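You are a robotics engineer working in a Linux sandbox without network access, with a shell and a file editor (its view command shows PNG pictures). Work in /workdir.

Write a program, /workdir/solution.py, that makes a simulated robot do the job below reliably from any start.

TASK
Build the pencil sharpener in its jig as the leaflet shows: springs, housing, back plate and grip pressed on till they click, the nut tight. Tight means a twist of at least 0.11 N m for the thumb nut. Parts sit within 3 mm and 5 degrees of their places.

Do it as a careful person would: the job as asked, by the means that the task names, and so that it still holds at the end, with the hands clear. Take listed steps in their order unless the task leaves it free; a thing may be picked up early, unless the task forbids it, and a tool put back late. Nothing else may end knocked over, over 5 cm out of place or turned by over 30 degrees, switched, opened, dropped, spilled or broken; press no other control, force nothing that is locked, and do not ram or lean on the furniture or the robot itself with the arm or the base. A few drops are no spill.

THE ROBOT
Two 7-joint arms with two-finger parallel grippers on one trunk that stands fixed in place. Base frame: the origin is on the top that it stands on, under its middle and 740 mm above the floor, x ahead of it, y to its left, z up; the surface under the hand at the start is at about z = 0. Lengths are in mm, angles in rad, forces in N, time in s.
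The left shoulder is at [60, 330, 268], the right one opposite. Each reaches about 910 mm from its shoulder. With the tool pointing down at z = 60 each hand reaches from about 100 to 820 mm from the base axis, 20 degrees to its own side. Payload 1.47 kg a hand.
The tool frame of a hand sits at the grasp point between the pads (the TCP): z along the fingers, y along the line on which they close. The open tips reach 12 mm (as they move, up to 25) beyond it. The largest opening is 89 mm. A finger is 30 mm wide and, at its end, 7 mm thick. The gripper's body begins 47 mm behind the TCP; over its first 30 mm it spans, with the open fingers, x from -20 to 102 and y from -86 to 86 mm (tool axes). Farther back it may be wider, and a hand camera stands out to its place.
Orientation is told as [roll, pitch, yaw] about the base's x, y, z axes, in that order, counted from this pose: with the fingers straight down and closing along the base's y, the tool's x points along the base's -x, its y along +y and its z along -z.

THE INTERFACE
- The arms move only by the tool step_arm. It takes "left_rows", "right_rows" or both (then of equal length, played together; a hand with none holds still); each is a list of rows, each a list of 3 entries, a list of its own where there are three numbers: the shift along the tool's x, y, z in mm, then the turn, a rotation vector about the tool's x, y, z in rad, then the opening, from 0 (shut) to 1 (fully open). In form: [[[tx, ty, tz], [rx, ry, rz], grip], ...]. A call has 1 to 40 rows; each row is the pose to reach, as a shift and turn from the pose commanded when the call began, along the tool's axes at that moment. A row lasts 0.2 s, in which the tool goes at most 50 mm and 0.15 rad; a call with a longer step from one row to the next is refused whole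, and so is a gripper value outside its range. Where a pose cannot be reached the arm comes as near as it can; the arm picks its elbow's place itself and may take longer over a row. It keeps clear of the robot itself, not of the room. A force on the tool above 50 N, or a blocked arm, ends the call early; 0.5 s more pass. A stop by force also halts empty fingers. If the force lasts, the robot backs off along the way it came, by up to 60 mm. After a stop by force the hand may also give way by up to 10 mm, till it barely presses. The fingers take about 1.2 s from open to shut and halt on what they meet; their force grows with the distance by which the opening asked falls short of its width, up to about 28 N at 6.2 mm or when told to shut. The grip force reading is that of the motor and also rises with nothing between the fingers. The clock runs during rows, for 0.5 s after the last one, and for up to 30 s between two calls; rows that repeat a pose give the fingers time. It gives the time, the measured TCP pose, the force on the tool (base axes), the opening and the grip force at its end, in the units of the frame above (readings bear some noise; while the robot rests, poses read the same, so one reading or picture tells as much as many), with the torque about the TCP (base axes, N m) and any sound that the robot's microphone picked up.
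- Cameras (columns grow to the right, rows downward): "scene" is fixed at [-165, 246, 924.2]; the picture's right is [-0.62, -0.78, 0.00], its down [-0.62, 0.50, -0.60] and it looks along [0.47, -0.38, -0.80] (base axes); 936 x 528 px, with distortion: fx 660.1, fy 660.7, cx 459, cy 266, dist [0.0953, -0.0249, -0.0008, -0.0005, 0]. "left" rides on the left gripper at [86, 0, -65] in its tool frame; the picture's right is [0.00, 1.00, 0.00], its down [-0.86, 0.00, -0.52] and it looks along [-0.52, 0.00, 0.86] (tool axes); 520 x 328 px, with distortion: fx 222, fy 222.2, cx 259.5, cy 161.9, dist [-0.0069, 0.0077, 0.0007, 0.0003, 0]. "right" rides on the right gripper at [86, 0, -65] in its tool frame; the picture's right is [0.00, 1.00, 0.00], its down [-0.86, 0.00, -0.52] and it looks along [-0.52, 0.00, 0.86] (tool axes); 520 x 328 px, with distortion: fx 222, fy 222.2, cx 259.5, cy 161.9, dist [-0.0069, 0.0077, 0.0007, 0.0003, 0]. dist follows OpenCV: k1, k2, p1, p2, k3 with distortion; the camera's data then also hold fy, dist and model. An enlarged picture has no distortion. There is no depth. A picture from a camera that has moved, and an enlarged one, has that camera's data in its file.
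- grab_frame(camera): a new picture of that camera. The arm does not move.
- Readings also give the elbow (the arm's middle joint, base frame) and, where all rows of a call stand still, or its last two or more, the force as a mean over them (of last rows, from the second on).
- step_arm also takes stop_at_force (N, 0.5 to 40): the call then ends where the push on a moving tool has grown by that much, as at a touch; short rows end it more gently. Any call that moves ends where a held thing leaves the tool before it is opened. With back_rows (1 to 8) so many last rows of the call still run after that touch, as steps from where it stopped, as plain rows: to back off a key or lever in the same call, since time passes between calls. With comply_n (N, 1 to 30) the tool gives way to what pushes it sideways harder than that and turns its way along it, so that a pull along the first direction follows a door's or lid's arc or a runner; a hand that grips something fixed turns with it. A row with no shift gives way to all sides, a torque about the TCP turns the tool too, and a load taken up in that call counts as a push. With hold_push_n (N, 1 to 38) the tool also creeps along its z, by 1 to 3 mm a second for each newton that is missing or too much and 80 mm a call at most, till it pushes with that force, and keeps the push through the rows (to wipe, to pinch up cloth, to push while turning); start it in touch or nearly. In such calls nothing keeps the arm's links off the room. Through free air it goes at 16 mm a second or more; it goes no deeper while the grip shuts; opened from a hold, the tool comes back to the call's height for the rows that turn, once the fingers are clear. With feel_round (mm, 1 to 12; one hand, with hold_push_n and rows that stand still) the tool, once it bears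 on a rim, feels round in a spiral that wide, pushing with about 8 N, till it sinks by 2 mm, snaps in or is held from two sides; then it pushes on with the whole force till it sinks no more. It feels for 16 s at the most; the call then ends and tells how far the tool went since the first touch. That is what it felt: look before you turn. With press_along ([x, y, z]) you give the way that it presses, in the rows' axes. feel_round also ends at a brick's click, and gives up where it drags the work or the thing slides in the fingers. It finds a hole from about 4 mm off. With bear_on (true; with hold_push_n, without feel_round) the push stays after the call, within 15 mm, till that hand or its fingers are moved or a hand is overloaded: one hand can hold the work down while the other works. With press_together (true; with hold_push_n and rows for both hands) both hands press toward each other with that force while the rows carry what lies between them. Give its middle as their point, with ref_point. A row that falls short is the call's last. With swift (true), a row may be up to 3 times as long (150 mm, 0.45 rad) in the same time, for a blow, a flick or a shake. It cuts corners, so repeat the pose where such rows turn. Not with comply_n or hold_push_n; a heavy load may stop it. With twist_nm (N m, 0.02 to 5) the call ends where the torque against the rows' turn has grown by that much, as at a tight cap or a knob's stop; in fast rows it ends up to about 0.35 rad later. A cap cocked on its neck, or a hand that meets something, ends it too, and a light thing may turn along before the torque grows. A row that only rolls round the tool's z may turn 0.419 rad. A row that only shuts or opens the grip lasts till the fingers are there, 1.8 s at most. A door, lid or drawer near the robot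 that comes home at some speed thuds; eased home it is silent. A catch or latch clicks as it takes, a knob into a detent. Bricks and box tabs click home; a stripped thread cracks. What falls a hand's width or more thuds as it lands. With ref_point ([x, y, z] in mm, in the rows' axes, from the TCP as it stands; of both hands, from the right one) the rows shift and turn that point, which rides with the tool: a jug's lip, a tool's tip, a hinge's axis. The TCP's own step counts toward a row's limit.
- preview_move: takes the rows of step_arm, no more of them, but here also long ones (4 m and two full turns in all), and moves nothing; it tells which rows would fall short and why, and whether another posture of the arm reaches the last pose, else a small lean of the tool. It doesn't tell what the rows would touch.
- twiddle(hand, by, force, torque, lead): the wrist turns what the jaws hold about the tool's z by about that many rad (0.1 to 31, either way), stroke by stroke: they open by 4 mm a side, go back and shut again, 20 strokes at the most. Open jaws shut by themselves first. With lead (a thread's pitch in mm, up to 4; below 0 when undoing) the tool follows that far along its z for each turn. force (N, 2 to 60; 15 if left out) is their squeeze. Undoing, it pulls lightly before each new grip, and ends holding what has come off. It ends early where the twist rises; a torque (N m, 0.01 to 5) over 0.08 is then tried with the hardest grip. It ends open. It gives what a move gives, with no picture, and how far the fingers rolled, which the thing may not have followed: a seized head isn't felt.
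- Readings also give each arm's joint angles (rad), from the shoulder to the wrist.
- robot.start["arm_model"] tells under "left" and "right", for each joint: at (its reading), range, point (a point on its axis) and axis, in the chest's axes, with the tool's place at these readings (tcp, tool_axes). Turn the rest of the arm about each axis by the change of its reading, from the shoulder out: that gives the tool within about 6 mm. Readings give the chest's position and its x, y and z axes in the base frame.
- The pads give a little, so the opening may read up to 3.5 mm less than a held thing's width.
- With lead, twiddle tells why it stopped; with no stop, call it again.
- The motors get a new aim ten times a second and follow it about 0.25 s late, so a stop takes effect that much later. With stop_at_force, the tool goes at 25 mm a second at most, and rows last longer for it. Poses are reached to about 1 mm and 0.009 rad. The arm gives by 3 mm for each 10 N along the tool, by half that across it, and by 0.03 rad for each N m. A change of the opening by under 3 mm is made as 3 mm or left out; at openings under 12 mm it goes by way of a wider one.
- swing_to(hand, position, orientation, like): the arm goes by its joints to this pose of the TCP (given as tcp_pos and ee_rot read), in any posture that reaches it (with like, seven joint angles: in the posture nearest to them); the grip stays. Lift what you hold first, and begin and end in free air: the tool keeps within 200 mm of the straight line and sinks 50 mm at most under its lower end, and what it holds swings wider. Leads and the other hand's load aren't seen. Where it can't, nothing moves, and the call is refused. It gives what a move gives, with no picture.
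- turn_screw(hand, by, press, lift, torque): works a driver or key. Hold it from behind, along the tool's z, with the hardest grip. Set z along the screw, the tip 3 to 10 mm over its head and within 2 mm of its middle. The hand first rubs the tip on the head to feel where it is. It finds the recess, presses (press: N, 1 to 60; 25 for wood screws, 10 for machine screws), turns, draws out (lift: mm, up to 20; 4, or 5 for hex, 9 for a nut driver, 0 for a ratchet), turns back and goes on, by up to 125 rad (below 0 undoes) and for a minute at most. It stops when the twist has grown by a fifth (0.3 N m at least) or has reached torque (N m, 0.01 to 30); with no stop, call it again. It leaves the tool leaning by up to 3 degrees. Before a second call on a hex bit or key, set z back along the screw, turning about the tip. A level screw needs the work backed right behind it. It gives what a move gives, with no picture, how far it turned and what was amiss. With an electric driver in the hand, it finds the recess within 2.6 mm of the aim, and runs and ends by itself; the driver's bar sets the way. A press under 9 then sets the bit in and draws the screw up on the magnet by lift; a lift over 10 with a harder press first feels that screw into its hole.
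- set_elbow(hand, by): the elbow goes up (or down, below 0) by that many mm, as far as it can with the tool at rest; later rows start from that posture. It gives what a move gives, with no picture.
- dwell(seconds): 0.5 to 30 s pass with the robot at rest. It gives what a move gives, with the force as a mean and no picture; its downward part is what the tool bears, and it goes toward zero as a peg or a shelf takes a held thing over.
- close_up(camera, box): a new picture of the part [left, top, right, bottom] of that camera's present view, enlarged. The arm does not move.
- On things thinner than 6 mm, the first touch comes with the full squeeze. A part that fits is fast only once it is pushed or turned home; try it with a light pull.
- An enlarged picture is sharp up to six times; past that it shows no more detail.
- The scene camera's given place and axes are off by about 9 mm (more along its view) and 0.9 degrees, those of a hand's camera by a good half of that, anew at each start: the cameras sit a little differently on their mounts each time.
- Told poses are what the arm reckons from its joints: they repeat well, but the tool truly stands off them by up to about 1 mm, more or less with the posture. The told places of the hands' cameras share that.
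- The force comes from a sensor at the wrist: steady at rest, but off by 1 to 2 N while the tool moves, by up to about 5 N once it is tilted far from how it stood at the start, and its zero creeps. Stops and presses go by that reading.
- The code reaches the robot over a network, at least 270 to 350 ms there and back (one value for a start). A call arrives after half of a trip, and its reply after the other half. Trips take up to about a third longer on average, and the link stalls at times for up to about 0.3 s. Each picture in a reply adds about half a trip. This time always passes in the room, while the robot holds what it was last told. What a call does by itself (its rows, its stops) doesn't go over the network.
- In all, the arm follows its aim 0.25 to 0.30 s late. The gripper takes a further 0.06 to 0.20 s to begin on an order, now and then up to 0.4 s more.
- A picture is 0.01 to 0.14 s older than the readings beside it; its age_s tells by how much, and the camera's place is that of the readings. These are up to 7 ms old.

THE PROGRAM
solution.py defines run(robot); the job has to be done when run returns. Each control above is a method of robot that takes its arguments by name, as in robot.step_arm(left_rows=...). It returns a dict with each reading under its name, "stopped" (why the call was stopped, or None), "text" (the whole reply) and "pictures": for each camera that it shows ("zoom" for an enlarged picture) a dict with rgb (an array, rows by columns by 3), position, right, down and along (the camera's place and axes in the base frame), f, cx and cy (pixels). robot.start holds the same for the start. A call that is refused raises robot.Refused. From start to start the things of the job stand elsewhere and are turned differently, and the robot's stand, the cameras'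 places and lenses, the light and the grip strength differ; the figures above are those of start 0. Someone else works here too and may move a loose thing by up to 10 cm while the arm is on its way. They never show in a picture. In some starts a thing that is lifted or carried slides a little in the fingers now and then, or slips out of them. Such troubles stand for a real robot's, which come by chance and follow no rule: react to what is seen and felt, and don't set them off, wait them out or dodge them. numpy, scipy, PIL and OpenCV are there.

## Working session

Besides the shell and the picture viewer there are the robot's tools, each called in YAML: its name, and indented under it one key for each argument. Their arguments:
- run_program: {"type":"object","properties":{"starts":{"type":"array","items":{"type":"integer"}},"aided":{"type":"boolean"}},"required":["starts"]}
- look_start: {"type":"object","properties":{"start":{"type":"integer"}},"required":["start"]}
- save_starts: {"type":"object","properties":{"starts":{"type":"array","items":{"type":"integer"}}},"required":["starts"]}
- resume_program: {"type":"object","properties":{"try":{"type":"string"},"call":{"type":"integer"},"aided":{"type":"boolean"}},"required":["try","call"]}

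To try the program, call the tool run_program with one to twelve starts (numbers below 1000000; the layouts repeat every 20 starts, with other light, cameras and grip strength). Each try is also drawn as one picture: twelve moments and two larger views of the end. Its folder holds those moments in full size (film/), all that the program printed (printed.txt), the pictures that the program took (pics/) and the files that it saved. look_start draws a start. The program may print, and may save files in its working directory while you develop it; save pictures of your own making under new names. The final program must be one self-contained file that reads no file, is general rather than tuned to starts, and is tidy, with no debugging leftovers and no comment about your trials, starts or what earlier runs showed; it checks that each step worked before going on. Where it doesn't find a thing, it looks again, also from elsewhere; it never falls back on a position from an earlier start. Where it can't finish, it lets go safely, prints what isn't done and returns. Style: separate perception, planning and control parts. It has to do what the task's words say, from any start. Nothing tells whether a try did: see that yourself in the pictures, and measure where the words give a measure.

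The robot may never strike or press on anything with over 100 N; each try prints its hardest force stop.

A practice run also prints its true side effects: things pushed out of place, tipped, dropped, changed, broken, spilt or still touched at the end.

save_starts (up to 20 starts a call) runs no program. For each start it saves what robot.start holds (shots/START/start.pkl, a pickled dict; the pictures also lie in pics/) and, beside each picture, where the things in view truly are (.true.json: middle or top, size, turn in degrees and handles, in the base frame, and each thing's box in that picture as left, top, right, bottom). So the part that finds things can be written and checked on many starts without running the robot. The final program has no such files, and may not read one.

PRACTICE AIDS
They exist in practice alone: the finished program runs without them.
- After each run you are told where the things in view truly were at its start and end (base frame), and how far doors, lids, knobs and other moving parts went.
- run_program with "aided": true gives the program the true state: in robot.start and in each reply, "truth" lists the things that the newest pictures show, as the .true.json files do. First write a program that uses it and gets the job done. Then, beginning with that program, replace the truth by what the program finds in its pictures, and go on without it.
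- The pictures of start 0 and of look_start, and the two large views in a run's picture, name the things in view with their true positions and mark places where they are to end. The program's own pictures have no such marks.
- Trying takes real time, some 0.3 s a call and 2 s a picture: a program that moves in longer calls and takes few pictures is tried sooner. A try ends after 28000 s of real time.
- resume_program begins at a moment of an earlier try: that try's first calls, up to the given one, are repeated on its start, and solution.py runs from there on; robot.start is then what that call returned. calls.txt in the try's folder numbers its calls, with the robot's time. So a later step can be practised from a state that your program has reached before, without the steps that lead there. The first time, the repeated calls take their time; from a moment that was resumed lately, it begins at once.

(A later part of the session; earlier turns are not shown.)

```bash
cd /workdir && cat src/60_job.py; cat dev/d_log.py dev/d_common.py dev/build.sh dev/off.py
```

```text
# =============================================================================
# The job
# =============================================================================

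class Job:
    """The right arm builds.  The left one fetches what the right can't take, and stops the crank while the nut is tightened."""

    TRIES = 7
    CLEAR_HEIGHT = 95.0
    THREAD_PITCH, NUT_TORQUE = 0.8, 0.16
    PROBES = [(0, 0)] + [(r * np.cos(a), r * np.sin(a)) for r in (0.8, 1.5) for a in r + np.array([0, 2, 1, 3]) * np.pi / 2]

    def __init__(self, robot):
        self.builder, self.helper = Arm(robot, "right"), Arm(robot, "left")
        self.world = World([self.builder.base, self.helper.base])
        self.planner = Planner(self.world, self.builder, self.helper)
        self.arm, self.load = self.helper, None
        self.todo = [("find the jig", self.find_jig), ("find the parts", self.find_parts)]
        for part in STEPS:
            self.todo.append((f"fit the {part.name}", partial(self.add, part)))
            if part is NUT:
                self.todo += [("run the nut down", self.run_nut_down), ("tighten the nut", self.tighten_nut)]
            if part in (NUT, GRIP):
                self.todo.append(("turn the crank to its place", self.set_crank))
        self.todo.append(("take the hands away", self.withdraw))

    def run(self):
        while self.todo:
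            self.persist(*self.todo[0])
            self.todo.pop(0)

    def persist(self, name, step):
        for attempt in range(self.TRIES):
            try:
                if attempt:
                    self.back_off()
                return step()
            except Setback as setback:
                print(f"Setback in '{name}': {setback}.")
        raise Stuck(f"can't {name}")

    # ----- Getting about -----

    def use(self, arm):
        """Hands the work area over to an arm."""
        if arm is not self.arm:
            self.travel(self.arm, self.planner.parking(self.arm), 0)
            self.arm = arm

    def travel(self, arm, goal, opening=None, beyond=()):
        """Takes a hand to a pose, feeling its way wherever it is low; it has to be able to go on to the poses beyond."""
        boxes = hand_boxes(arm.opening) + ([] if opening is None else hand_boxes(opening)) + ([self.load.box] if self.load else [])
        route = self.planner.route(arm, goal, boxes)
        if route is None:
            raise Unreachable(f"the {arm.side} arm has no clear way")
        rise, swings, descent = route
        arm.go(rise)
        for stop in swings:
            arm.swing(stop)
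        if opening is not None and abs(opening - arm.opening) > 2:
            arm.open_to(opening)
        if distance(arm.aim, goal) > 1 or beyond:
            if not arm.can_follow([*descent, *beyond]):
                raise Unreachable(f"the {arm.side} arm can't reach the place")
            path = steps_along(descent, 20, 0.1)
            free = [pose for pose in path if pose[2, 3] + min(box[4] for box in boxes) > self.CLEAR_HEIGHT]
            if free:
                arm.go(free[1::2] + free[-1:])
            if len(free) < len(path):
                arm.go(path[len(free):], stop_at_force=7)

    def travel_to_any(self, arm, goals, opening=None):
        """Goes to the first of these poses that the arm can get to, and returns it."""
        for goal in islice((goal for goal in goals if self.planner.reaches(arm, goal)), 25):
            with suppress(Unreachable):
                self.travel(arm, goal, opening)
                return goal
        raise Unreachable(f"the {arm.side} arm can't get to any of the places")

    def back_off(self):
        """After a setback, lifts the hand clear of the work and notes whether it has lost its part."""
        arm, load = self.arm, self.load
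        if load and arm.load_width is None:
            self.world.last_seen[load.pick.part], self.load = load.pose, None
        if JIG in self.world.poses and distance_across(arm.aim, self.world.frame) < 110:
            lowest = self.load.box[4] if self.load else -finger_reach(arm.opening)
            arm.go([shifted(arm.aim, dz=max(0.0, self.world.top + 15 - arm.aim[2, 3] - lowest))], stop_at_force=12)

    def withdraw(self):
        self.travel(self.arm, turned(self.arm.base, self.world.frame @ flat(z=Arm.LOOKOUT_HEIGHT), 0))

    # ----- Finding things -----

    def survey(self, things, near, stations=9):
        """Looks over the table, first near a place, till the things are found; returns those that aren't."""
        world, cells, views = self.world, self.world.cells(), []
        wanted = np.exp(-np.linalg.norm(cells[:, :2] - near[:2, 3], axis=1) / (400 if len(things) > 1 else 150))
        self.use(self.builder)
        for _ in range(stations):
            self.travel_to_any(self.builder, self.planner.viewpoints(cells, wanted), 0)
            fresh = self.builder.panorama()
            views += fresh
            world.review(fresh)
            for thing in world.loose() if JIG in world.poses else [JIG]:
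                if thing not in world.poses:
                    world.spot(thing, views[-18:])
            if all(thing in world.poses for thing in things):
                break
            for view in fresh:
                wanted[view.sample(view.free_of(world.stand), cells) > 0.5] *= 0.05
        return [thing for thing in things if thing not in world.poses]

    def find_jig(self):
        world, arm = self.world, self.builder
        world.forget(JIG)
        if self.survey([JIG], world.frame):
            raise Stuck("the jig is nowhere to be seen")
        self.travel(arm, world.frame @ flat(-20, 0, Arm.LOOKOUT_HEIGHT), 0)
        view = arm.whole_picture()
        leaflet = find_leaflet(view, world.frame)
        if leaflet.score > LEAFLET.sure:
            world.put(LEAFLET, leaflet.pose)
        self.calibrate(arm)
        if LEAFLET in world.poses:
            view.pose = view.hand @ arm.mount
            world.put(LEAFLET, find_leaflet(view, world.frame).pose)

    def calibrate(self, arm):
        """Measures how an arm's camera sits, from pictures of the jig."""
        world, views = self.world, []
        for goal in self.planner.calibration_views(arm):
            with suppress(Unreachable):
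                self.travel_to_any(arm, [goal], FULL_OPENING)
                views.append(self.picture_of(JIG))
        if len(views) < 3:
            raise Setback("the jig can't be seen from enough sides")
        fit, mount = calibrate(views, world.shape(JIG), world.frame, world.around(world.frame, *world.members(JIG)), arm.mount)
        if fit.score < World.SEEN:
            raise Setback("the pictures of the jig don't agree")
        arm.mount, arm.calibrated = mount, True
        if arm is self.builder:
            world.put(JIG, upright(fit.pose))

    def find_parts(self):
        self.survey(self.world.loose(), self.world.frame, 6)

    def picture_of(self, thing, margin=4.0):
        return self.arm.picture_of(apply(self.world.poses[thing], self.world.shape(thing).corners), margin)

    # ----- Taking and setting down -----

    def add(self, part):
        """Brings a part into its seat.  One that isn't held as it has to be is set down in a good place and taken again."""
        for _ in range(8):
            if part in self.world.fitted:
                return self.inspect(part)
            if not self.load:
                self.take(part)
            elif self.load.pick.to_fit and (self.load.tries < 2 or part is SPINDLE):
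                self.fit()
            else:
                self.set_down()
        raise Setback(f"the {part.name} can't be brought to hand")

    def take(self, part):
        world, holder = self.world, self.world.holder(part)
        if holder not in world.poses and self.survey([holder], world.last_seen.get(holder, world.frame)):
            raise Stuck(f"the {part.name} is nowhere to be seen")
        try:
            pick = self.approach(part)
            for thing in dict.fromkeys([holder, part]):
                if not world.locate(thing, [self.picture_of(thing, 12)], 3 if thing is holder else 1):
                    raise Setback(f"the {thing.name} isn't where it was")
            self.grasp(pick)
        except Setback:
            world.forget(world.holder(part))
            raise

    def approach(self, part):
        """Brings a hand above a part, ready to take it; returns how."""
        world = self.world
        for _ in range(12):
            pick, pose = self.planner.pick(part), world.poses[part]
            if pick is None:
                break
            self.use(pick.arm)
            if not pick.arm.calibrated:
                self.calibrate(pick.arm)
            top = max(world.poses[thing][2, 3] + thing.shape.height for thing in world.members(world.holder(part)))
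            try:
                self.travel(pick.arm, pick.hover(pose, top), pick.grasp.opening, [pick.hand(pose)])
                return pick
            except Unreachable:
                self.planner.refused.append((pick.arm, pick.hand(pose)))
        self.planner.refused.clear()
        raise Setback(f"there is no way to take the {part.name}")

    def grasp(self, pick):
        """From above a part: goes down round it, makes sure that it is still there, shuts the fingers and lifts it."""
        world, arm, part = self.world, pick.arm, pick.part
        hand = pick.hand(world.poses[part])
        if arm.follow([shifted(hand, dz=arm.aim[2, 3] - hand[2, 3]), hand], stop_at_force=6) and distance(arm.pose, hand) > 1.5:
            self.planner.refused.append((arm, hand))
            raise Setback(f"the fingers met something beside the {part.name}")
        if not world.locate(part, [self.picture_of(part)], 1) or distance(pick.hand(world.poses[part]), hand) > 3.5:
            raise Setback(f"the {part.name} isn't between the fingers")
        arm.open_to(0)
        views = [self.picture_of(part)]
        held = inverse(views[0].hand) @ world.poses[part] @ flat(yaw=pick.turn)
        fit = world.locate_held(part, pick.grasp, held, views)
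        if fit.score < World.SEEN or not -4.5 < arm.opening - pick.grasp.width < 2.5:
            arm.open_to(pick.grasp.opening)
            raise Setback(f"the fingers didn't get hold of the {part.name}")
        world.lift(part)
        self.load, arm.load_width = Load(pick, fit.pose), arm.opening
        arm.go([shifted(arm.aim, dz=35)], stride=12)

    def measure_load(self, views=None):
        load, part = self.load, self.load.pick.part
        views = views or [self.arm.picture_of(apply(load.pose, part.shape.corners), 15)]
        fit = self.world.locate_held(part, load.pick.grasp, load.held, views)
        if fit.score < World.SEEN:
            raise Setback(f"the {part.name} isn't seen in the fingers")
        load.held = fit.pose

    def release(self, pose, gap, rise):
        """Lets the part go where it stands, and draws the fingers up."""
        pick, self.load = self.load.pick, None
        self.world.put(pick.part, pose)
        pick.arm.open_to(pick.grasp.width + gap)
        pick.arm.go([shifted(pick.arm.aim, dz=rise)], stride=15)

    def set_down(self):
        arm, load = self.arm, self.load
        self.measure_load()
        self.travel_to_any(arm, (shifted(hand, dz=20) for hand in self.planner.spots(load)))
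        arm.follow([shifted(arm.aim, dz=-23)], stop_at_force=4)
        if apply(load.pose, load.pick.part.shape.corners)[:, 2].min() > (9 if load.pick.part is NUT else 5):
            raise Setback(f"something is in the way of the {load.pick.part.name}")
        self.release(flat(*load.pose[:2, 3], TABLE_HEIGHT, yaw_of(load.pose)), 10, 35)

    # ----- Fitting -----

    def fit(self):
        world, arm, load = self.world, self.builder, self.load
        part = load.pick.part
        load.tries += 1
        height, base = part.halts[0]
        target = world.target(part, base, height)
        self.travel(arm, load.hand_for(shifted(target, dz=max(height + 10, world.top + 18 - target[2, 3]))))
        self.measure_load()
        for number, (height, base) in enumerate(part.halts):
            if number:
                self.feel_down(target, height, height + 1.5)
            target = self.line_up(height, base)
        self.feel_down(target, part.rest if part.slides_home else part.rest - 2.5, part.rest + 1.4)
        if part.clicks and not arm.press():
            raise Setback(f"the {part.name} didn't click")
        rest = flat(z=part.rest) if part is NUT else leaning(CRANK_SAG * (part is CRANK))
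        world.fitted.append(part)
        self.release(flat(*load.pose[:2, 3], target[2, 3], yaw_of(load.pose)) @ rest, 5, 45)

    def line_up(self, height, base):
        """Halts the part above its seat, measures it and what it has to meet, and brings the two in line; returns the seat."""
        world, arm, load = self.world, self.builder, self.load
        part = load.pick.part
        halt = load.hand_for(shifted(world.target(part, base, height), dz=height)) @ flat(part.peek)
        arm.follow([shifted(halt, dz=arm.aim[2, 3] - halt[2, 3]), halt], stop_at_force=5)
        if distance(arm.pose, halt) > 3:
            raise Setback(f"the {part.name} met something above its seat")
        both = np.r_[apply(load.pose, part.shape.corners), apply(world.frame @ part.seat, part.shape.corners)]
        views = [self.picture_of(JIG), arm.picture_of(both, 2)]
        self.measure_load(views)
        extra = [(part.shape, views[0].hand @ load.held)]
        world.locate_jig(views, extra)
        if base is not JIG:
            world.locate_fitted(base, views, extra)
        target = world.target(part, base, height)
        arm.arrive(load.hand_for(shifted(target, dz=height)), 0.025 if height > 20 or part.turns == ROUND else 0.0)
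        return target

    def feel_down(self, target, goal, enough):
        """Lowers the part towards a height above its seat; where it catches before it is low enough, it is tried a little aside."""
        arm, load = self.builder, self.load
        part = load.pick.part
        probes = [shifted(target, dx, dy) for dx, dy in self.PROBES]
        if part is CRANK:
            probes[1:1] = [target @ flat(yaw=turn) for turn in (0.14, -0.14)]
        for number, probe in enumerate(probes):
            hand = load.hand_for(probe)
            if number:
                arm.go([shifted(arm.aim, dz=2.5)])
                arm.arrive(shifted(hand, dz=arm.pose[2, 3] - hand[2, 3]), 0.0)
            arm.follow([shifted(hand, dz=goal)], stop_at_force=3 if part is NUT else 5)
            if arm.pose[2, 3] - hand[2, 3] < enough:
                return
        raise Setback(f"the {part.name} catches on something")

    def inspect(self, part):
        """Looks, from several sides if need be, whether a part that was let go sits in its seat."""
        world, arm = self.world, self.builder
        for turn in (None, -1.2, 1.2):
            if turn is not None:
                self.travel(arm, turned(arm.base, flat(*world.poses[part][:2, 3], world.top + 45), turn))
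            views = [self.picture_of(part, 10)]
            if part in (ROLLER, RING, HOUSING, BACK, COLLAR):
                views.append(arm.picture_of(apply(world.poses[SPINDLE], [(0, 0, 50), (0, 0, 84)]), 12))
                world.locate_fitted(SPINDLE, views, [])
            if world.seated(part, views):
                return
        world.fitted.remove(part)
        world.forget(part)
        raise Setback(f"the {part.name} isn't in its seat")

    # ----- The nut and the crank -----

    def hand_over_nut(self, turn):
        """Brings the builder's open fingers beside the nut."""
        arm, goal = self.builder, self.planner.over_nut(turn)
        if distance(arm.aim, goal) > 8:
            self.travel(arm, shifted(goal, dz=40), 34)
            arm.go([goal], stop_at_force=6)
        else:
            arm.open_to(34)
            arm.swing(goal)

    def crank_angle(self):
        """How far the crank stands from its place, as seen from beside the nut."""
        for turn in (2.6, 0.8, -1.2):
            self.hand_over_nut(turn)
            view = self.builder.picture_of(apply(self.world.frame @ CRANK.seat, at_height(circle(0, 0, 55), 12)))
            angle = self.world.locate_crank([view])
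            if angle is not None:
                return angle
        raise Setback("the crank isn't seen")

    def stroke(self, sweep):
        """Turns the nut clockwise.  The hand bears down on it meanwhile, which brakes the spindle."""
        self.hand_over_nut(2.6)
        return self.builder.roll(-sweep, hold_push_n=6, twist_nm=0.06)

    def run_nut_down(self):
        """Turns the nut till the crank turns with it."""
        for _ in range(7):
            self.stroke(5.2)
        angle = self.crank_angle()
        for _ in range(8):
            sweep = float(np.clip(angle % (2 * np.pi), 1.5, 5.2))
            stopped, expected = self.stroke(sweep), angle - sweep
            angle = self.crank_angle()
            if stopped or abs(wrap(angle - expected)) < 0.4:
                self.world.poses[NUT] = self.world.frame @ NUT.seat
                return
        raise Setback("the nut doesn't come down on the crank")

    def set_crank(self, tolerance=0.02):
        """Turns the crank to its place by the nut."""
        for _ in range(5):
            angle = self.crank_angle()
            if abs(angle) < tolerance:
                return
            self.hand_over_nut(angle / 2)
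            self.builder.roll(-angle)
        raise Setback("the crank doesn't stay in its place")

    def tighten_nut(self):
        """Twists the nut while the helper's fingers stand in the crank's way."""
        helper = self.helper
        self.set_crank(0.5)
        plan = self.planner.crank_stop()
        if plan is None:
            raise Stuck("the left hand can't get to the crank")
        (high, ready, stop), turn, angle = plan
        self.hand_over_nut(turn)
        helper.swing(high)
        try:
            helper.go([ready, stop @ flat(z=30)])
            helper.go([stop], stop_at_force=6)
            for _ in range(12):
                self.hand_over_nut(turn)
                if "torque asked for" in (self.builder.twiddle(angle, self.THREAD_PITCH, self.NUT_TORQUE) or ""):
                    break
            else:
                raise Setback("the nut doesn't get tight")
        finally:
            helper.go([ready, high], stride=20)
            helper.swing(self.planner.parking(helper))
        self.crank_angle()
        if not self.world.seated(NUT, [self.picture_of(NUT, 10)]):
            raise Setback("the nut doesn't sit on the crank")

    # ----- Giving up -----

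    def let_go(self):
        """Sets down what is held, and takes the hand away."""
        with suppress(Setback):
            self.back_off()
        with suppress(Setback):
            if self.load:
                self.set_down()
        with suppress(Setback):
            self.withdraw()


def run(robot):
    job = Job(robot)
    try:
        job.run()
        print("The sharpener is built.")
    except Stuck as reason:
        job.let_go()
        print(f"Stopped: {reason}. Not done: {'; '.join(name for name, _ in job.todo)}.")


import pickle,time,os,glob,re,traceback
cv2.setNumThreads(1)
np.set_printoptions(suppress=True,linewidth=200,precision=2)
ALL=[JIG,BLOCK,LEAFLET]+STEPS; BY={p.name:p for p in ALL}
LOG=open('log.txt','w',buffering=1); T0=time.time(); G={}
def log(*a): print(*a,file=LOG)
def pv(p):
    v=to_vector(p); return '[%.1f %.1f %.1f|%.3f %.3f %.3f]'%tuple(v)
TN={'drawer':'clear drawer','roller':'fluted roller','grip':'crank grip','spring 1':'feed spring','spring 2':'feed spring'}
class Count:
    def __init__(s,r,n,start): s.r=r; s.n=n; s.start=start; s.Refused=r.Refused; s.truth=[]; s.t=r.start['time_s']; s.pics=0
    def __getattr__(s,k):
        def f(**a):
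            s.n+=1
            try: rep=getattr(s.r,k)(**a)
            except s.r.Refused as e: log('   #',s.n,k,'REFUSED',str(e)[:300]); raise
            s.t=rep.get('time_s',s.t); s.truth=rep.get('truth',[]); s.pics+=k=='close_up'
            if k=='preview_move' and 'every row is in reach' not in rep['text']: log('   #',s.n,'preview',rep['text'][:260].replace('\n',' '))
            if rep.get('stopped') or rep.get('heard'): log('   #',s.n,k,re.sub('the force on the tool changed by as much.*','touch',str(rep.get('stopped')))[:200],rep.get('heard') or '')
            return rep
        return f
def wstate(W): return dict(poses={p.name:v for p,v in W.poses.items()},last_seen={p.name:v for p,v in W.last_seen.items()},pegged=[p.name for p in W.pegged],fitted=[p.name for p in W.fitted],table=W.table)
def wload(W,S):
    W.poses={BY[n]:v for n,v in S['poses'].items()}; W.last_seen={BY[n]:v for n,v in S['last_seen'].items()}; W.pegged=[BY[n] for n in S['pegged']]; W.fitted=[BY[n] for n in S['fitted']]; W.table=S['table']
def vpack(v): return dict(png=cv2.imencode('.png',v.rgb)[1],f=v.focal,cx=v.centre[0],cy=v.centre[1],hand=v.hand,opening=v.opening,mount=inverse(v.hand)@v.pose)
FITS=[]
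_refine=refine
def refine(*a,**k):
    f=_refine(*a,**k); FITS.append((f,a[2])); return f
def tru(part,pose):
    n=TN.get(part.name,part.name); T=[t for t in G['r'].truth if t['name']==n]
    if not T: return ''
    c=(part.shape.corners.min(0)+part.shape.corners.max(0))/2; c=apply(pose,c); t=min(T,key=lambda t:np.linalg.norm(t['centre']-c))
    return 'truth%s yaw %s tilt %s'%((t['centre']-c).round(1),t['yaw'],t.get('tilt'))
def watch(name):
    fn=getattr(World,name)
    def w(W,*a):
        S=wstate(W); FITS.clear(); r=fn(W,*a); part=a[0] if isinstance(a[0],Part) else JIG if name=='locate_jig' else CRANK
        V=[x for x in a if isinstance(x,list) and x and isinstance(x[0],View)][0]; G['k']=G.get('k',0)+1
        if FITS:
            f,p0=FITS[0] if name=='seated' else max(FITS,key=lambda x:x[0].score); d=pv(inverse(p0)@f.pose)
            if name=='locate_held': d=pv(inverse(a[2])@r.pose)+' vs grasp '+pv(r.pose@a[1].hand); f=Fit(V[0].hand@r.pose,r.score)
            if name in('locate_fitted','locate_crank','seated'): d+=' seat '+pv(inverse(W.frame@part.seat)@f.pose)
            if name!='spot' or part in W.poses: log('  %03d'%G['k'],name,part.name,'%.2f'%f.score,d if name!='spot' else pv(W.poses[part]),r if isinstance(r,(bool,np.bool_)) else '',tru(part,f.pose) if name not in('spot','locate_jig') else '')
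            if name!='spot': pickle.dump(dict(name=name,part=part.name,S=S,views=[vpack(v) for v in V],pose=f.pose,start=p0,held=a[2] if name=='locate_held' else None,grasp=a[1].__dict__ if name=='locate_held' else None,extra=[x[1] for x in a[-1]] if name in('locate_jig','locate_fitted') else None,truth=G['r'].truth),open('m/%03d.pkl'%G['k'],'wb'))
        return r
    setattr(World,name,w)
for n in('spot','locate','locate_jig','locate_fitted','seated','locate_crank','locate_held'): watch(n)
def after(cls,name,say):
    fn=getattr(cls,name)
    def w(s,*a,**k):
        r=fn(s,*a,**k); log('  ',name,say(s,r,*a)); return r
    setattr(cls,name,w)
after(Job,'approach',lambda s,r,p:f"{r.arm.side} {'fit' if r.to_fit else 'FETCH'} {polar(r.arm.base,s.arm.aim)} w{r.grasp.width} c{r.cost:.1f} J{r.arm.read('joint angles')} t{G['r'].t}")
after(Job,'grasp',lambda s,r,p:f"w {s.arm.load_width} now {s.arm.opening} F{s.arm.read('ft_force')}")
after(Job,'feel_down',lambda s,r,t,g,e:f"{pv(inverse(s.load.hand_for(t))@s.builder.pose)} F{s.builder.read('ft_force')} w{s.builder.opening}")
after(Job,'line_up',lambda s,r,h,b:f"{h} {pv(inverse(s.load.hand_for(shifted(r,dz=h)))@s.builder.pose)}")
after(Job,'calibrate',lambda s,r,a:f"{a.side} {pv(inverse(a.told_mount)@a.mount)} jig {pv(s.world.frame)}")
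after(Job,'survey',lambda s,r,*a:f"missing {[p.name for p in r]} t{G['r'].t}")
after(Job,'set_down',lambda s,r:f"{polar(s.arm.base,s.arm.aim)}")
after(Arm,'press',lambda s,r:f"{r} z{s.pose[2,3]:.1f}")
after(Arm,'roll',lambda s,r,a:f"{a:.2f} z{s.pose[2,3]:.1f} w{s.opening}")
after(Arm,'twiddle',lambda s,r,*a:f"{s.reading['text'][-200:]!r}")
_persist=Job.persist
def persist(s,name,step):
    r=G['r']; log('==',name,'call',r.n,'t',r.t,'real',round(time.time()-T0),'cpu',round(time.process_time()),'pics',r.pics)
    _persist(s,name,step)
    if G['aided'] and name.split()[0] in('run','tighten','turn'):
        r.close_up(camera='right',box=[100,20,420,222]); log('   truth',[(t['name'],t['centre'],t['yaw'],t.get('tilt')) for t in r.truth if t['name'] in('crank','spindle','thumb nut')],'jig yaw',round(np.degrees(yaw_of(s.world.frame)),1))
    r.dwell(seconds=.5)
    S=dict(W=wstate(s.world),n=r.n,start=r.start,left=len(s.todo)-1,arm=s.arm.side,arms={a.side:{k:getattr(a,k) for k in('reading','aim','grip','mount','calibrated')} for a in(s.builder,s.helper)})
    pickle.dump(S,open('st_%.1f.pkl'%r.t,'wb')); log('== saved after',name,'call',r.n)
Job.persist=persist
_print=print
def print(*a,**k):
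    if 'file' not in k: log('!!',*a,'call',G['r'].n); _print(str(*a)[:140])
    else: _print(*a,**k)
def run(robot):
    os.makedirs('m',exist_ok=True); t=robot.start['time_s']; S=None; G['aided']='truth' in robot.start
    if t>0:
        for f in sorted(glob.glob('/workdir/runs/*/st_%.1f.pkl'%t)):
            C=pickle.load(open(f,'rb'))
            if np.allclose(C['arms']['right']['aim'][:3,3],robot.start['right_tcp_pos'],atol=4): S=C
    r=G['r']=Count(robot,S['n'] if S else 0,S['start'] if S else robot.start); job=Job(r)
    if S:
        wload(job.world,S['W']); job.todo=job.todo[-S['left']:]
        for a in(job.builder,job.helper):
            a.__dict__.update(S['arms'][a.side])
            if a.side==S['arm']: job.arm=a
    if 'hook' in globals(): hook(job)
    try:
        job.run(); print('The sharpener is built.')
    except Stuck as reason:
        job.let_go(); print(f'Stopped: {reason}')
    except Exception:
        log(traceback.format_exc()); raise
    log('== end call',r.n,'t',r.t,'real',round(time.time()-T0),'cpu',round(time.process_time()),'pics',r.pics)
import pickle,time,os
np.set_printoptions(suppress=True,linewidth=170,precision=3)
def overlay(v,bodies,others=(),gain=1.3):
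    im=np.clip(v.rgb[:,:,::-1]*gain,0,255).astype(np.uint8).copy()
    for i,(sh,po) in enumerate(bodies):
        tr=EdgeTrace(v,sh,po,list(others)+[b for j,b in enumerate(bodies) if j!=i],1.)
        q=tr.match(np.zeros(len(tr.index)),max(1.,.25*tr.scale))[2] if len(tr.index) else []
        for (x,y),k in zip(tr.pixels,q): cv2.circle(im,(int(x*8),int(y*8)),5,(0,255,0) if k>.3 else (0,0,255),-1,cv2.LINE_AA,3)
    return im
def pv(p):
    v=to_vector(p); return '[%.2f %.2f %.2f | %.3f %.3f %.3f]'%tuple(v)
def vdump(v): return dict(rgb=v.rgb,f=v.focal,cx=v.centre[0],cy=v.centre[1],hand=v.hand,opening=v.opening,mount=inverse(v.hand)@v.pose)
def vload(d): return View(d,d['hand'],d['mount'],d['opening'])
#!/bin/bash
# usage: build.sh [extra dev files appended]
cd /workdir; cat src/[0-9]*.py "$@" > solution.py
import glob,sys
for f in sorted(glob.glob('/workdir/src/[0-9]*.py')): exec(open(f).read())
exec(open('/workdir/dev/d_common.py').read())
sys.path.insert(0,'/workdir/dev'); from mont import mont
```

```bash
cd /workdir && ls runs/ | tail -8; ls runs/032_start1; cut -c1-220 runs/032_start1/log.txt
```

```text
031_start3
031_start5
031_start6
031_start7
031_start9
032_start1
032_start12
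032_start6
calls.txt
film
film.png
log.txt
m
pics
printed.txt
solution.py
st_105.2.pkl
st_179.5.pkl
st_251.2.pkl
st_294.5.pkl
st_335.6.pkl
st_379.7.pkl
st_70.8.pkl
== find the jig call 0 t 0.0 real 0 cpu 0 pics 0
  001 spot jig 0.68 [296.7 -119.8 0.4|0.000 0.000 -0.007]  
   survey missing [] t15.0
   calibrate right [2.5 -3.2 1.8|-0.008 -0.002 -0.004] jig [296.2 -120.0 0.4|0.000 0.000 -0.002]
== saved after find the jig call 37
== find the parts call 37 t 70.8 real 69 cpu 11 pics 13
  002 spot front plate 0.78 [305.2 183.5 0.4|0.000 0.000 0.350]  
  003 spot pegged block 0.75 [377.4 -347.8 0.4|-0.000 -0.000 -1.708]  
  005 spot back plate 0.83 [312.1 62.6 0.4|0.000 0.000 1.324]  
  006 spot chuck 0.78 [129.4 -38.0 0.4|0.000 0.000 -0.660]  
  008 spot drawer 0.61 [130.0 45.5 0.4|0.000 0.000 -0.234]  
  009 spot crank 0.75 [270.5 -419.9 0.4|0.000 0.000 0.909]  
  010 spot grip 0.54 [290.7 -353.8 0.4|0.000 0.000 -0.000]  
  011 spot thumb nut 0.86 [182.3 -413.2 0.4|0.000 0.000 -0.000]  
  013 spot bush 0.89 [163.2 -161.0 0.4|0.000 0.000 -0.000]  
  014 spot housing 0.92 [352.1 276.8 0.4|0.000 0.000 0.150]  
  015 spot ring gear 0.77 [131.8 -222.8 0.4|0.000 0.000 2.565]  
  016 spot collar 0.82 [215.6 -283.1 0.4|0.000 0.000 0.000]  
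   survey missing [] t98.4
== saved after find the parts call 55
== fit the chuck call 55 t 105.2 real 144 cpu 27 pics 25
   approach right FETCH [308.98   1.27  95.98   0.17  -0.  ] w5 c0.7 J[ 1.21 -0.32  0.06  2.79  0.03  0.67 -0.19] t114.3
  017 locate chuck 0.65 [-0.5 -1.7 -0.2|-0.000 -0.000 0.005] True truth[-0.7  0.2 -0.2] yaw -127.0 tilt 0
  018 locate chuck 0.67 [-0.2 -0.3 -0.0|0.000 -0.000 -0.005] True truth[-0.4  0.3 -0.2] yaw -127.0 tilt 0
  019 locate_held chuck 0.72 [0.0 0.2 -0.2|0.006 0.001 0.002] vs grasp [0.2 -0.1 -0.3|0.001 0.001 -0.004]  truth[ 0.5  0.3 -0. ] yaw -128.0 tilt 0
   grasp w 4.8 now 4.8 F[-0.1  0.5 -0.6]
  020 locate_held chuck 0.78 [0.0 0.1 -0.0|-0.001 -0.001 -0.002] vs grasp [0.2 -0.0 -0.3|0.002 -0.000 -0.006]  truth[-0.5  0.3  0.3] yaw -128.0 tilt 0
   # 74 step_arm stopped in row 1 (right hand): touch 
   set_down [329.23   1.17  79.7    0.27  -0.  ]
   approach right fit [321.99   1.26  94.53  -1.93  -0.  ] w46 c0.5 J[ 1.25 -0.26  0.01  2.74  0.    0.66  1.92] t146.9
  021 locate chuck 0.73 [-0.4 0.4 -0.2|-0.000 -0.000 0.003] True truth[-0.2 -0.2 -0.2] yaw -128.0 tilt 0
  022 locate chuck 0.72 [-0.1 -0.1 -0.2|0.000 -0.000 -0.000] True truth[-0.1 -0.2 -0. ] yaw -128.0 tilt 0
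  023 locate_held chuck 0.79 [0.1 0.1 0.1|0.002 -0.004 0.000] vs grasp [0.1 0.2 -0.4|0.000 0.002 0.002]  truth[-0.1 -0.2 -0.2] yaw -128.0 tilt 0
   grasp w 46.0 now 46.0 F[-0.2  0.3 -0.7]
  024 locate_held chuck 0.74 [0.1 0.0 -0.0|0.000 -0.001 0.001] vs grasp [0.0 0.2 -0.4|0.000 0.003 0.003]  truth[-0.5 -0.1 -0. ] yaw -90.0 tilt 0
  025 locate_held chuck 0.73 [0.0 0.0 -0.0|0.000 -0.001 -0.001] vs grasp [0.0 0.2 -0.4|-0.000 0.004 0.002]  truth[ 0.4  0.8 -0.1] yaw -90.0 tilt 0
  026 locate_jig jig 0.66 [-0.2 -0.4 -0.2|0.000 -0.000 0.000]  
   line_up 21 [-0.1 -0.2 -0.0|0.005 -0.002 -0.007]
   # 101 step_arm stopped in row 1 (right hand): touch 
   feel_down [-0.0 -0.4 -0.0|-0.004 0.005 0.002] F[-0.3  0.1  0.6] w46.0
  027 locate_fitted chuck 0.69 [-0.1 0.1 -0.1|0.000 -0.000 0.005] seat [0.0 0.6 -0.1|0.000 -0.000 0.007]  truth[-0.6 -0.3 -0.1] yaw -90.0 tilt 0
  028 seated chuck 0.69 [-0.1 0.1 -0.1|0.000 -0.000 0.005] seat [0.0 0.6 -0.1|0.000 -0.000 0.007] True truth[-0.6 -0.3 -0.1] yaw -90.0 tilt 0
== saved after fit the chuck call 105
== fit the front plate call 105 t 179.5 real 250 cpu 28 pics 36
   approach right FETCH [569.59   1.08 108.14  -0.21  -0.  ] w8 c0.8 J[ 1.1   0.46 -0.02  1.78  0.01  0.9   0.2 ] t188.1
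  029 locate front plate 0.73 [-0.8 0.1 -0.1|0.000 -0.000 -0.001] True truth[ 0.  -0.4 -0.3] yaw -70.0 tilt 0
  030 locate front plate 0.70 [-0.2 -0.3 -0.3|0.000 -0.000 0.000] True truth[ 0.1 -0.1 -0. ] yaw -70.0 tilt 0
  031 locate_held front plate 0.71 [-0.2 0.2 0.0|0.004 -0.003 0.001] vs grasp [0.4 0.2 -0.3|0.000 0.004 -0.001]  truth[-0.6 -0.   0. ] yaw -70.0 tilt 0
   grasp w 8.0 now 8.0 F[-0.5  0.4 -0.6]
  032 locate_held front plate 0.74 [-0.0 0.0 0.0|-0.000 0.000 0.001] vs grasp [0.4 0.1 -0.3|0.000 0.004 0.000]  truth[-0.6  0.  -0.3] yaw -70.0 tilt 0
   set_down [642.69   0.87  85.49   0.    -0.  ]
   approach right fit [620.32   0.92 104.57  -0.57  -0.  ] w58 c0.1 J[ 0.92  0.63  0.01  1.52 -0.01  0.99  0.58] t220.7
  033 locate front plate 0.69 [-0.0 0.1 -0.4|0.000 -0.000 -0.001] True truth[-0.   0.2  0. ] yaw -70.0 tilt 0
  034 locate front plate 0.66 [-0.3 0.3 -0.0|0.000 -0.000 -0.003] True truth[ 0.4 -0.1  0. ] yaw -70.0 tilt 0
  035 locate_held front plate 0.69 [0.3 -0.7 0.2|0.002 -0.003 -0.002] vs grasp [-0.3 0.1 -0.2|-0.000 0.000 -0.003]  truth[ 0.   0.5 -0.1] yaw -70.0 tilt 0
   grasp w 58.0 now 58.0 F[-0.4  0.1 -0.7]
  036 locate_held front plate 0.73 [0.0 -0.0 0.0|-0.001 0.000 0.001] vs grasp [-0.3 0.1 -0.2|0.000 0.000 -0.003]  truth[0.5 0.5 0.1] yaw -90.0 tilt 0
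  037 locate_held front plate 0.72 [0.0 -0.0 0.0|0.000 -0.001 0.000] vs grasp [-0.4 0.1 -0.2|-0.000 0.001 -0.002]  truth[-0.2  0.2 -0.5] yaw -90.0 tilt 0
  038 locate_jig jig 0.66 [0.3 0.2 0.3|0.000 0.000 -0.001]  
   line_up 38 [0.2 -0.0 0.3|0.005 -0.004 0.003]
   # 149 step_arm stopped in row 1 (right hand): touch 
   feel_down [-0.1 -0.2 0.2|0.002 -0.002 0.003] F[-0.6  0.6  0.5] w58.0
  039 locate_fitted front plate 0.67 [0.1 0.2 0.0|0.000 -0.000 -0.001] seat [0.1 0.4 0.0|0.000 -0.000 0.002]  truth[-0.4 -0.2  0. ] yaw -90.0 tilt 0
  040 seated front plate 0.67 [0.1 0.2 0.0|0.000 -0.000 -0.001] seat [0.1 0.4 0.0|0.000 -0.000 0.002] True truth[-0.4 -0.2  0. ] yaw -90.0 tilt 0
== saved after fit the front plate call 153
== fit the spring 1 call 153 t 251.2 real 355 cpu 30 pics 47
   approach right fit [316.77  -0.15 136.25   0.01  -0.  ] w10.8 c0.0 J[-0.15 -0.39 -0.    2.71  0.    0.83 -0.01] t258.1
  041 locate pegged block 0.77 [0.9 -0.1 -0.1|0.000 0.000 0.001] True truth[-0.1 -0.4  5.9] yaw -98.0 tilt 0
  042 locate spring 1 0.74 [0.2 0.4 0.0|-0.000 -0.000 -0.000] True truth[-0.4  0.5  0.4] yaw -98.0 tilt 0
  043 locate spring 1 0.69 [-0.2 -0.0 -0.0|-0.000 0.000 0.000] True truth[-0.4  0.3  0.4] yaw -98.0 tilt 0
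  044 locate_held spring 1 0.59 [-0.7 -0.5 -0.0|0.000 -0.001 -0.000] vs grasp [0.2 0.4 0.2|0.004 0.000 0.003]  truth[-0.2  1.1  0.4] yaw -98.0 tilt 1
   grasp w 10.8 now 10.8 F[-0.3  0.3  0. ]
  045 locate_held spring 1 0.59 [0.0 0.1 -0.0|0.002 0.001 0.000] vs grasp [0.1 0.3 0.1|0.003 -0.002 0.003]  truth[0.4 0.9 0. ] yaw -135.0 tilt 1
  046 locate_held spring 1 0.53 [0.3 0.2 -0.2|-0.011 -0.012 -0.000] vs grasp [0.8 0.0 -0.0|0.003 0.015 0.003]  truth[ 0.3  0.5 -0.4] yaw -135.0 tilt 1
  047 locate_jig jig 0.64 [-0.1 0.1 0.3|-0.000 -0.000 0.001]  
  048 locate_fitted chuck 0.63 [-0.0 -0.4 -0.0|0.000 -0.000 -0.003] seat [0.0 0.2 -0.1|0.000 -0.000 0.005]  truth[ 0.3 -0.2 -0.7] yaw -90.0 tilt 0
   line_up 30 [0.8 -0.3 -0.3|0.004 0.004 -0.000]
   feel_down [-0.5 -0.1 1.0|-0.005 -0.002 -0.000] F[0.  0.  2.7] w10.8
   # 179 step_arm None snap
   press True z76.3
  049 locate_fitted spring 1 0.62 [0.8 0.0 -0.0|0.000 0.000 -0.000] seat [1.1 -0.7 -0.0|0.000 0.000 -0.000]  truth[-0.8  0.4  0.4] yaw -135.0 tilt 0
  050 seated spring 1 0.62 [0.8 0.0 -0.0|0.000 0.000 -0.000] seat [1.1 -0.7 -0.0|0.000 0.000 -0.000] True truth[-0.8  0.4  0.4] yaw -135.0 tilt 0
== saved after fit the spring 1 call 184
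== fit the spring 2 call 184 t 294.5 real 408 cpu 31 pics 55
   approach right fit [320.61  -0.29 136.11  -0.1   -0.  ] w10.8 c0.0 J[-0.28 -0.38 -0.01  2.7  -0.01  0.82  0.11] t301.5
  051 locate pegged block 0.76 [0.2 -0.0 -0.1|0.000 0.000 -0.001] True truth[-0.1 -0.2  6. ] yaw -98.0 tilt 0
  052 locate spring 2 0.74 [0.3 0.3 0.0|-0.000 0.000 -0.000] True truth[-0.1  0.3  0.4] yaw -98.0 tilt 0
  053 locate spring 2 0.68 [-0.3 -0.6 -0.0|-0.000 0.000 -0.000] True truth[ 0.4 -0.   0.4] yaw -98.0 tilt 0
  054 locate_held spring 2 0.56 [-0.6 0.0 -0.0|-0.000 -0.000 -0.000] vs grasp [0.7 -0.0 0.1|0.000 -0.001 0.000]  truth[-0.1  0.2  0.5] yaw -97.0 tilt 1
   grasp w 10.5 now 10.5 F[-0.3  0.3 -0.1]
  055 locate_held spring 2 0.56 [0.1 -0.0 -0.1|-0.002 -0.003 -0.000] vs grasp [0.8 -0.1 0.0|-0.000 0.003 0.000]  truth[1.1 0.2 0.6] yaw -119.0 tilt 1
  056 locate_held spring 2 0.56 [0.3 -0.3 -0.1|-0.015 -0.015 -0.000] vs grasp [1.4 -0.1 -0.1|0.000 0.024 0.000]  truth[ 0.3 -0.3  0.3] yaw -119.0 tilt 1
  057 locate_jig jig 0.67 [0.1 -0.4 -0.3|0.000 -0.000 -0.002]  
  058 locate_fitted chuck 0.64 [0.4 -0.5 0.0|0.000 -0.000 -0.011] seat [0.4 -0.3 -0.1|0.000 -0.000 -0.006]  truth[-0.2  0.9 -0.4] yaw -90.0 tilt 0
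   line_up 30 [0.2 -0.2 -0.5|0.004 -0.003 -0.005]
   # 205 step_arm stopped in row 1 (right hand): touch 
   feel_down [0.2 0.5 1.4|0.006 -0.003 -0.003] F[-0.4  0.4  0.8] w10.5
   # 208 step_arm None snap
   press True z75.6
  059 locate_fitted spring 2 0.69 [-0.2 -0.1 -0.0|0.000 0.000 0.000] seat [-0.6 -0.3 -0.0|0.000 0.000 -0.004]  truth[-0.2  0.3  0.7] yaw -117.0 tilt 0
  060 seated spring 2 0.69 [-0.2 -0.1 -0.0|0.000 0.000 0.000] seat [-0.6 -0.3 -0.0|0.000 0.000 -0.004] True truth[-0.2  0.3  0.7] yaw -117.0 tilt 0
== saved after fit the spring 2 call 213
== fit the bush call 213 t 335.6 real 453 cpu 32 pics 63
   approach right fit [185.21   1.02  64.11   0.03  -0.  ] w16 c0.0 J[ 1.56 -1.05 -0.88  3.16 -0.89  1.04  0.53] t347.3
  061 locate bush 0.86 [-0.9 -0.9 -0.0|-0.000 -0.000 0.000] True truth[-0.3 -0.1 -0.3] yaw -114.0 tilt 0
  062 locate bush 0.83 [0.3 -0.3 -0.0|-0.000 0.000 0.000] True truth[-0.7  0.2 -0.3] yaw -114.0 tilt 0
  063 locate_held bush 0.77 [-0.1 -0.1 -0.1|-0.004 0.004 -0.000] vs grasp [0.0 0.4 -0.1|-0.002 -0.009 0.003]  truth[-0.6  0.2 -0.1] yaw -114.0 tilt 1
   grasp w 16.0 now 16.0 F[ 0.   0.  -0.3]
  064 locate_held bush 0.76 [-0.1 -0.2 -0.1|-0.002 0.003 -0.000] vs grasp [0.1 0.4 -0.2|-0.002 -0.013 0.003]  truth[-0.2  0.3  0.6] yaw -129.0 tilt 1
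  065 locate_held bush 0.70 [0.0 0.1 -0.0|0.001 -0.001 0.000] vs grasp [0.1 0.4 -0.2|-0.002 -0.012 0.003]  truth[-0.3  0.3  0.8] yaw -129.0 tilt 1
  066 locate_jig jig 0.58 [-0.2 -0.5 -0.5|0.000 0.000 0.001]  
  067 locate_fitted front plate 0.74 [0.0 -0.1 0.0|0.000 -0.000 -0.002] seat [0.1 0.3 0.0|0.000 -0.000 0.000]  truth[-0.2  0.7  0.5] yaw -90.0 tilt 0
   line_up 48 [0.1 0.1 0.4|0.004 0.002 0.002]
   feel_down [0.1 -0.4 7.9|0.004 0.002 0.002] F[0.  0.3 0. ] w16.0
  068 locate_held bush 0.79 [-0.1 -0.1 -0.1|-0.003 0.002 -0.000] vs grasp [0.1 0.4 -0.3|-0.002 -0.015 0.003]  truth[0.1 0.5 0.6] yaw -129.0 tilt 1
  069 locate_jig jig 0.58 [-0.0 0.6 0.6|0.000 0.000 0.000]  
  070 locate_fitted front plate 0.72 [-0.0 -0.2 0.0|0.000 -0.000 -0.001] seat [0.0 0.1 0.0|0.000 -0.000 -0.001]  truth[-0.1  0.2 -0.1] yaw -90.0 tilt 0
   line_up 8 [0.1 0.2 -0.2|-0.002 -0.004 0.004]
   feel_down [0.1 -0.1 1.6|-0.002 -0.004 0.004] F[-0.1  0.3  0. ] w16.0
  071 locate_fitted bush 0.89 [0.3 0.0 0.0|-0.000 0.000 0.000] seat [0.0 0.1 0.0|-0.000 0.000 0.004]  truth[-0.1  0.3  0. ] yaw -126.0 tilt 0
  072 seated bush 0.89 [0.3 0.0 0.0|-0.000 0.000 0.000] seat [0.0 0.1 0.0|-0.000 0.000 0.004] True truth[-0.1  0.3  0. ] yaw -126.0 tilt 0
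== saved after fit the bush call 243
== fit the drawer call 243 t 379.7 real 505 cpu 33 pics 72
   approach right fit [381.82   1.39 102.63  -1.62  -0.  ] w46 c0.4 J[ 1.26 -0.08  0.13  2.53  0.01  0.69  1.61] t389.2
  073 locate drawer 0.46 [-1.0 -0.7 -0.1|0.000 0.000 0.005] True truth[ 0.1 -1.  -0.4] yaw -103.0 tilt 0
  074 locate drawer 0.38 [-0.2 -1.2 -0.1|-0.000 0.000 0.010] True truth[ 0.6  0.1 -0.3] yaw -103.0 tilt 0
  075 locate_held drawer 0.42 [1.8 0.7 -0.1|-0.006 -0.029 0.007] vs grasp [-0.1 0.3 -0.6|0.007 0.025 0.014]  truth[-0.5  0.5 -0.1] yaw -103.0 tilt 0
   grasp w 46.0 now 46.0 F[-0.1  0.2 -0.3]
   # 257 swing_to stopped (right hand): the held thing left the tool; the commanded pose is now the measured one 
!! Setback in 'fit the drawer': the part slipped out of the fingers. call 257
  085 spot crank 0.87 [269.6 -422.1 0.4|0.000 0.000 0.909]  
   survey missing ['drawer'] t494.6
!! Stopped: the drawer is nowhere to be seen call 342
== end call 342 t 508.9 real 659 cpu 51 pics 129
```

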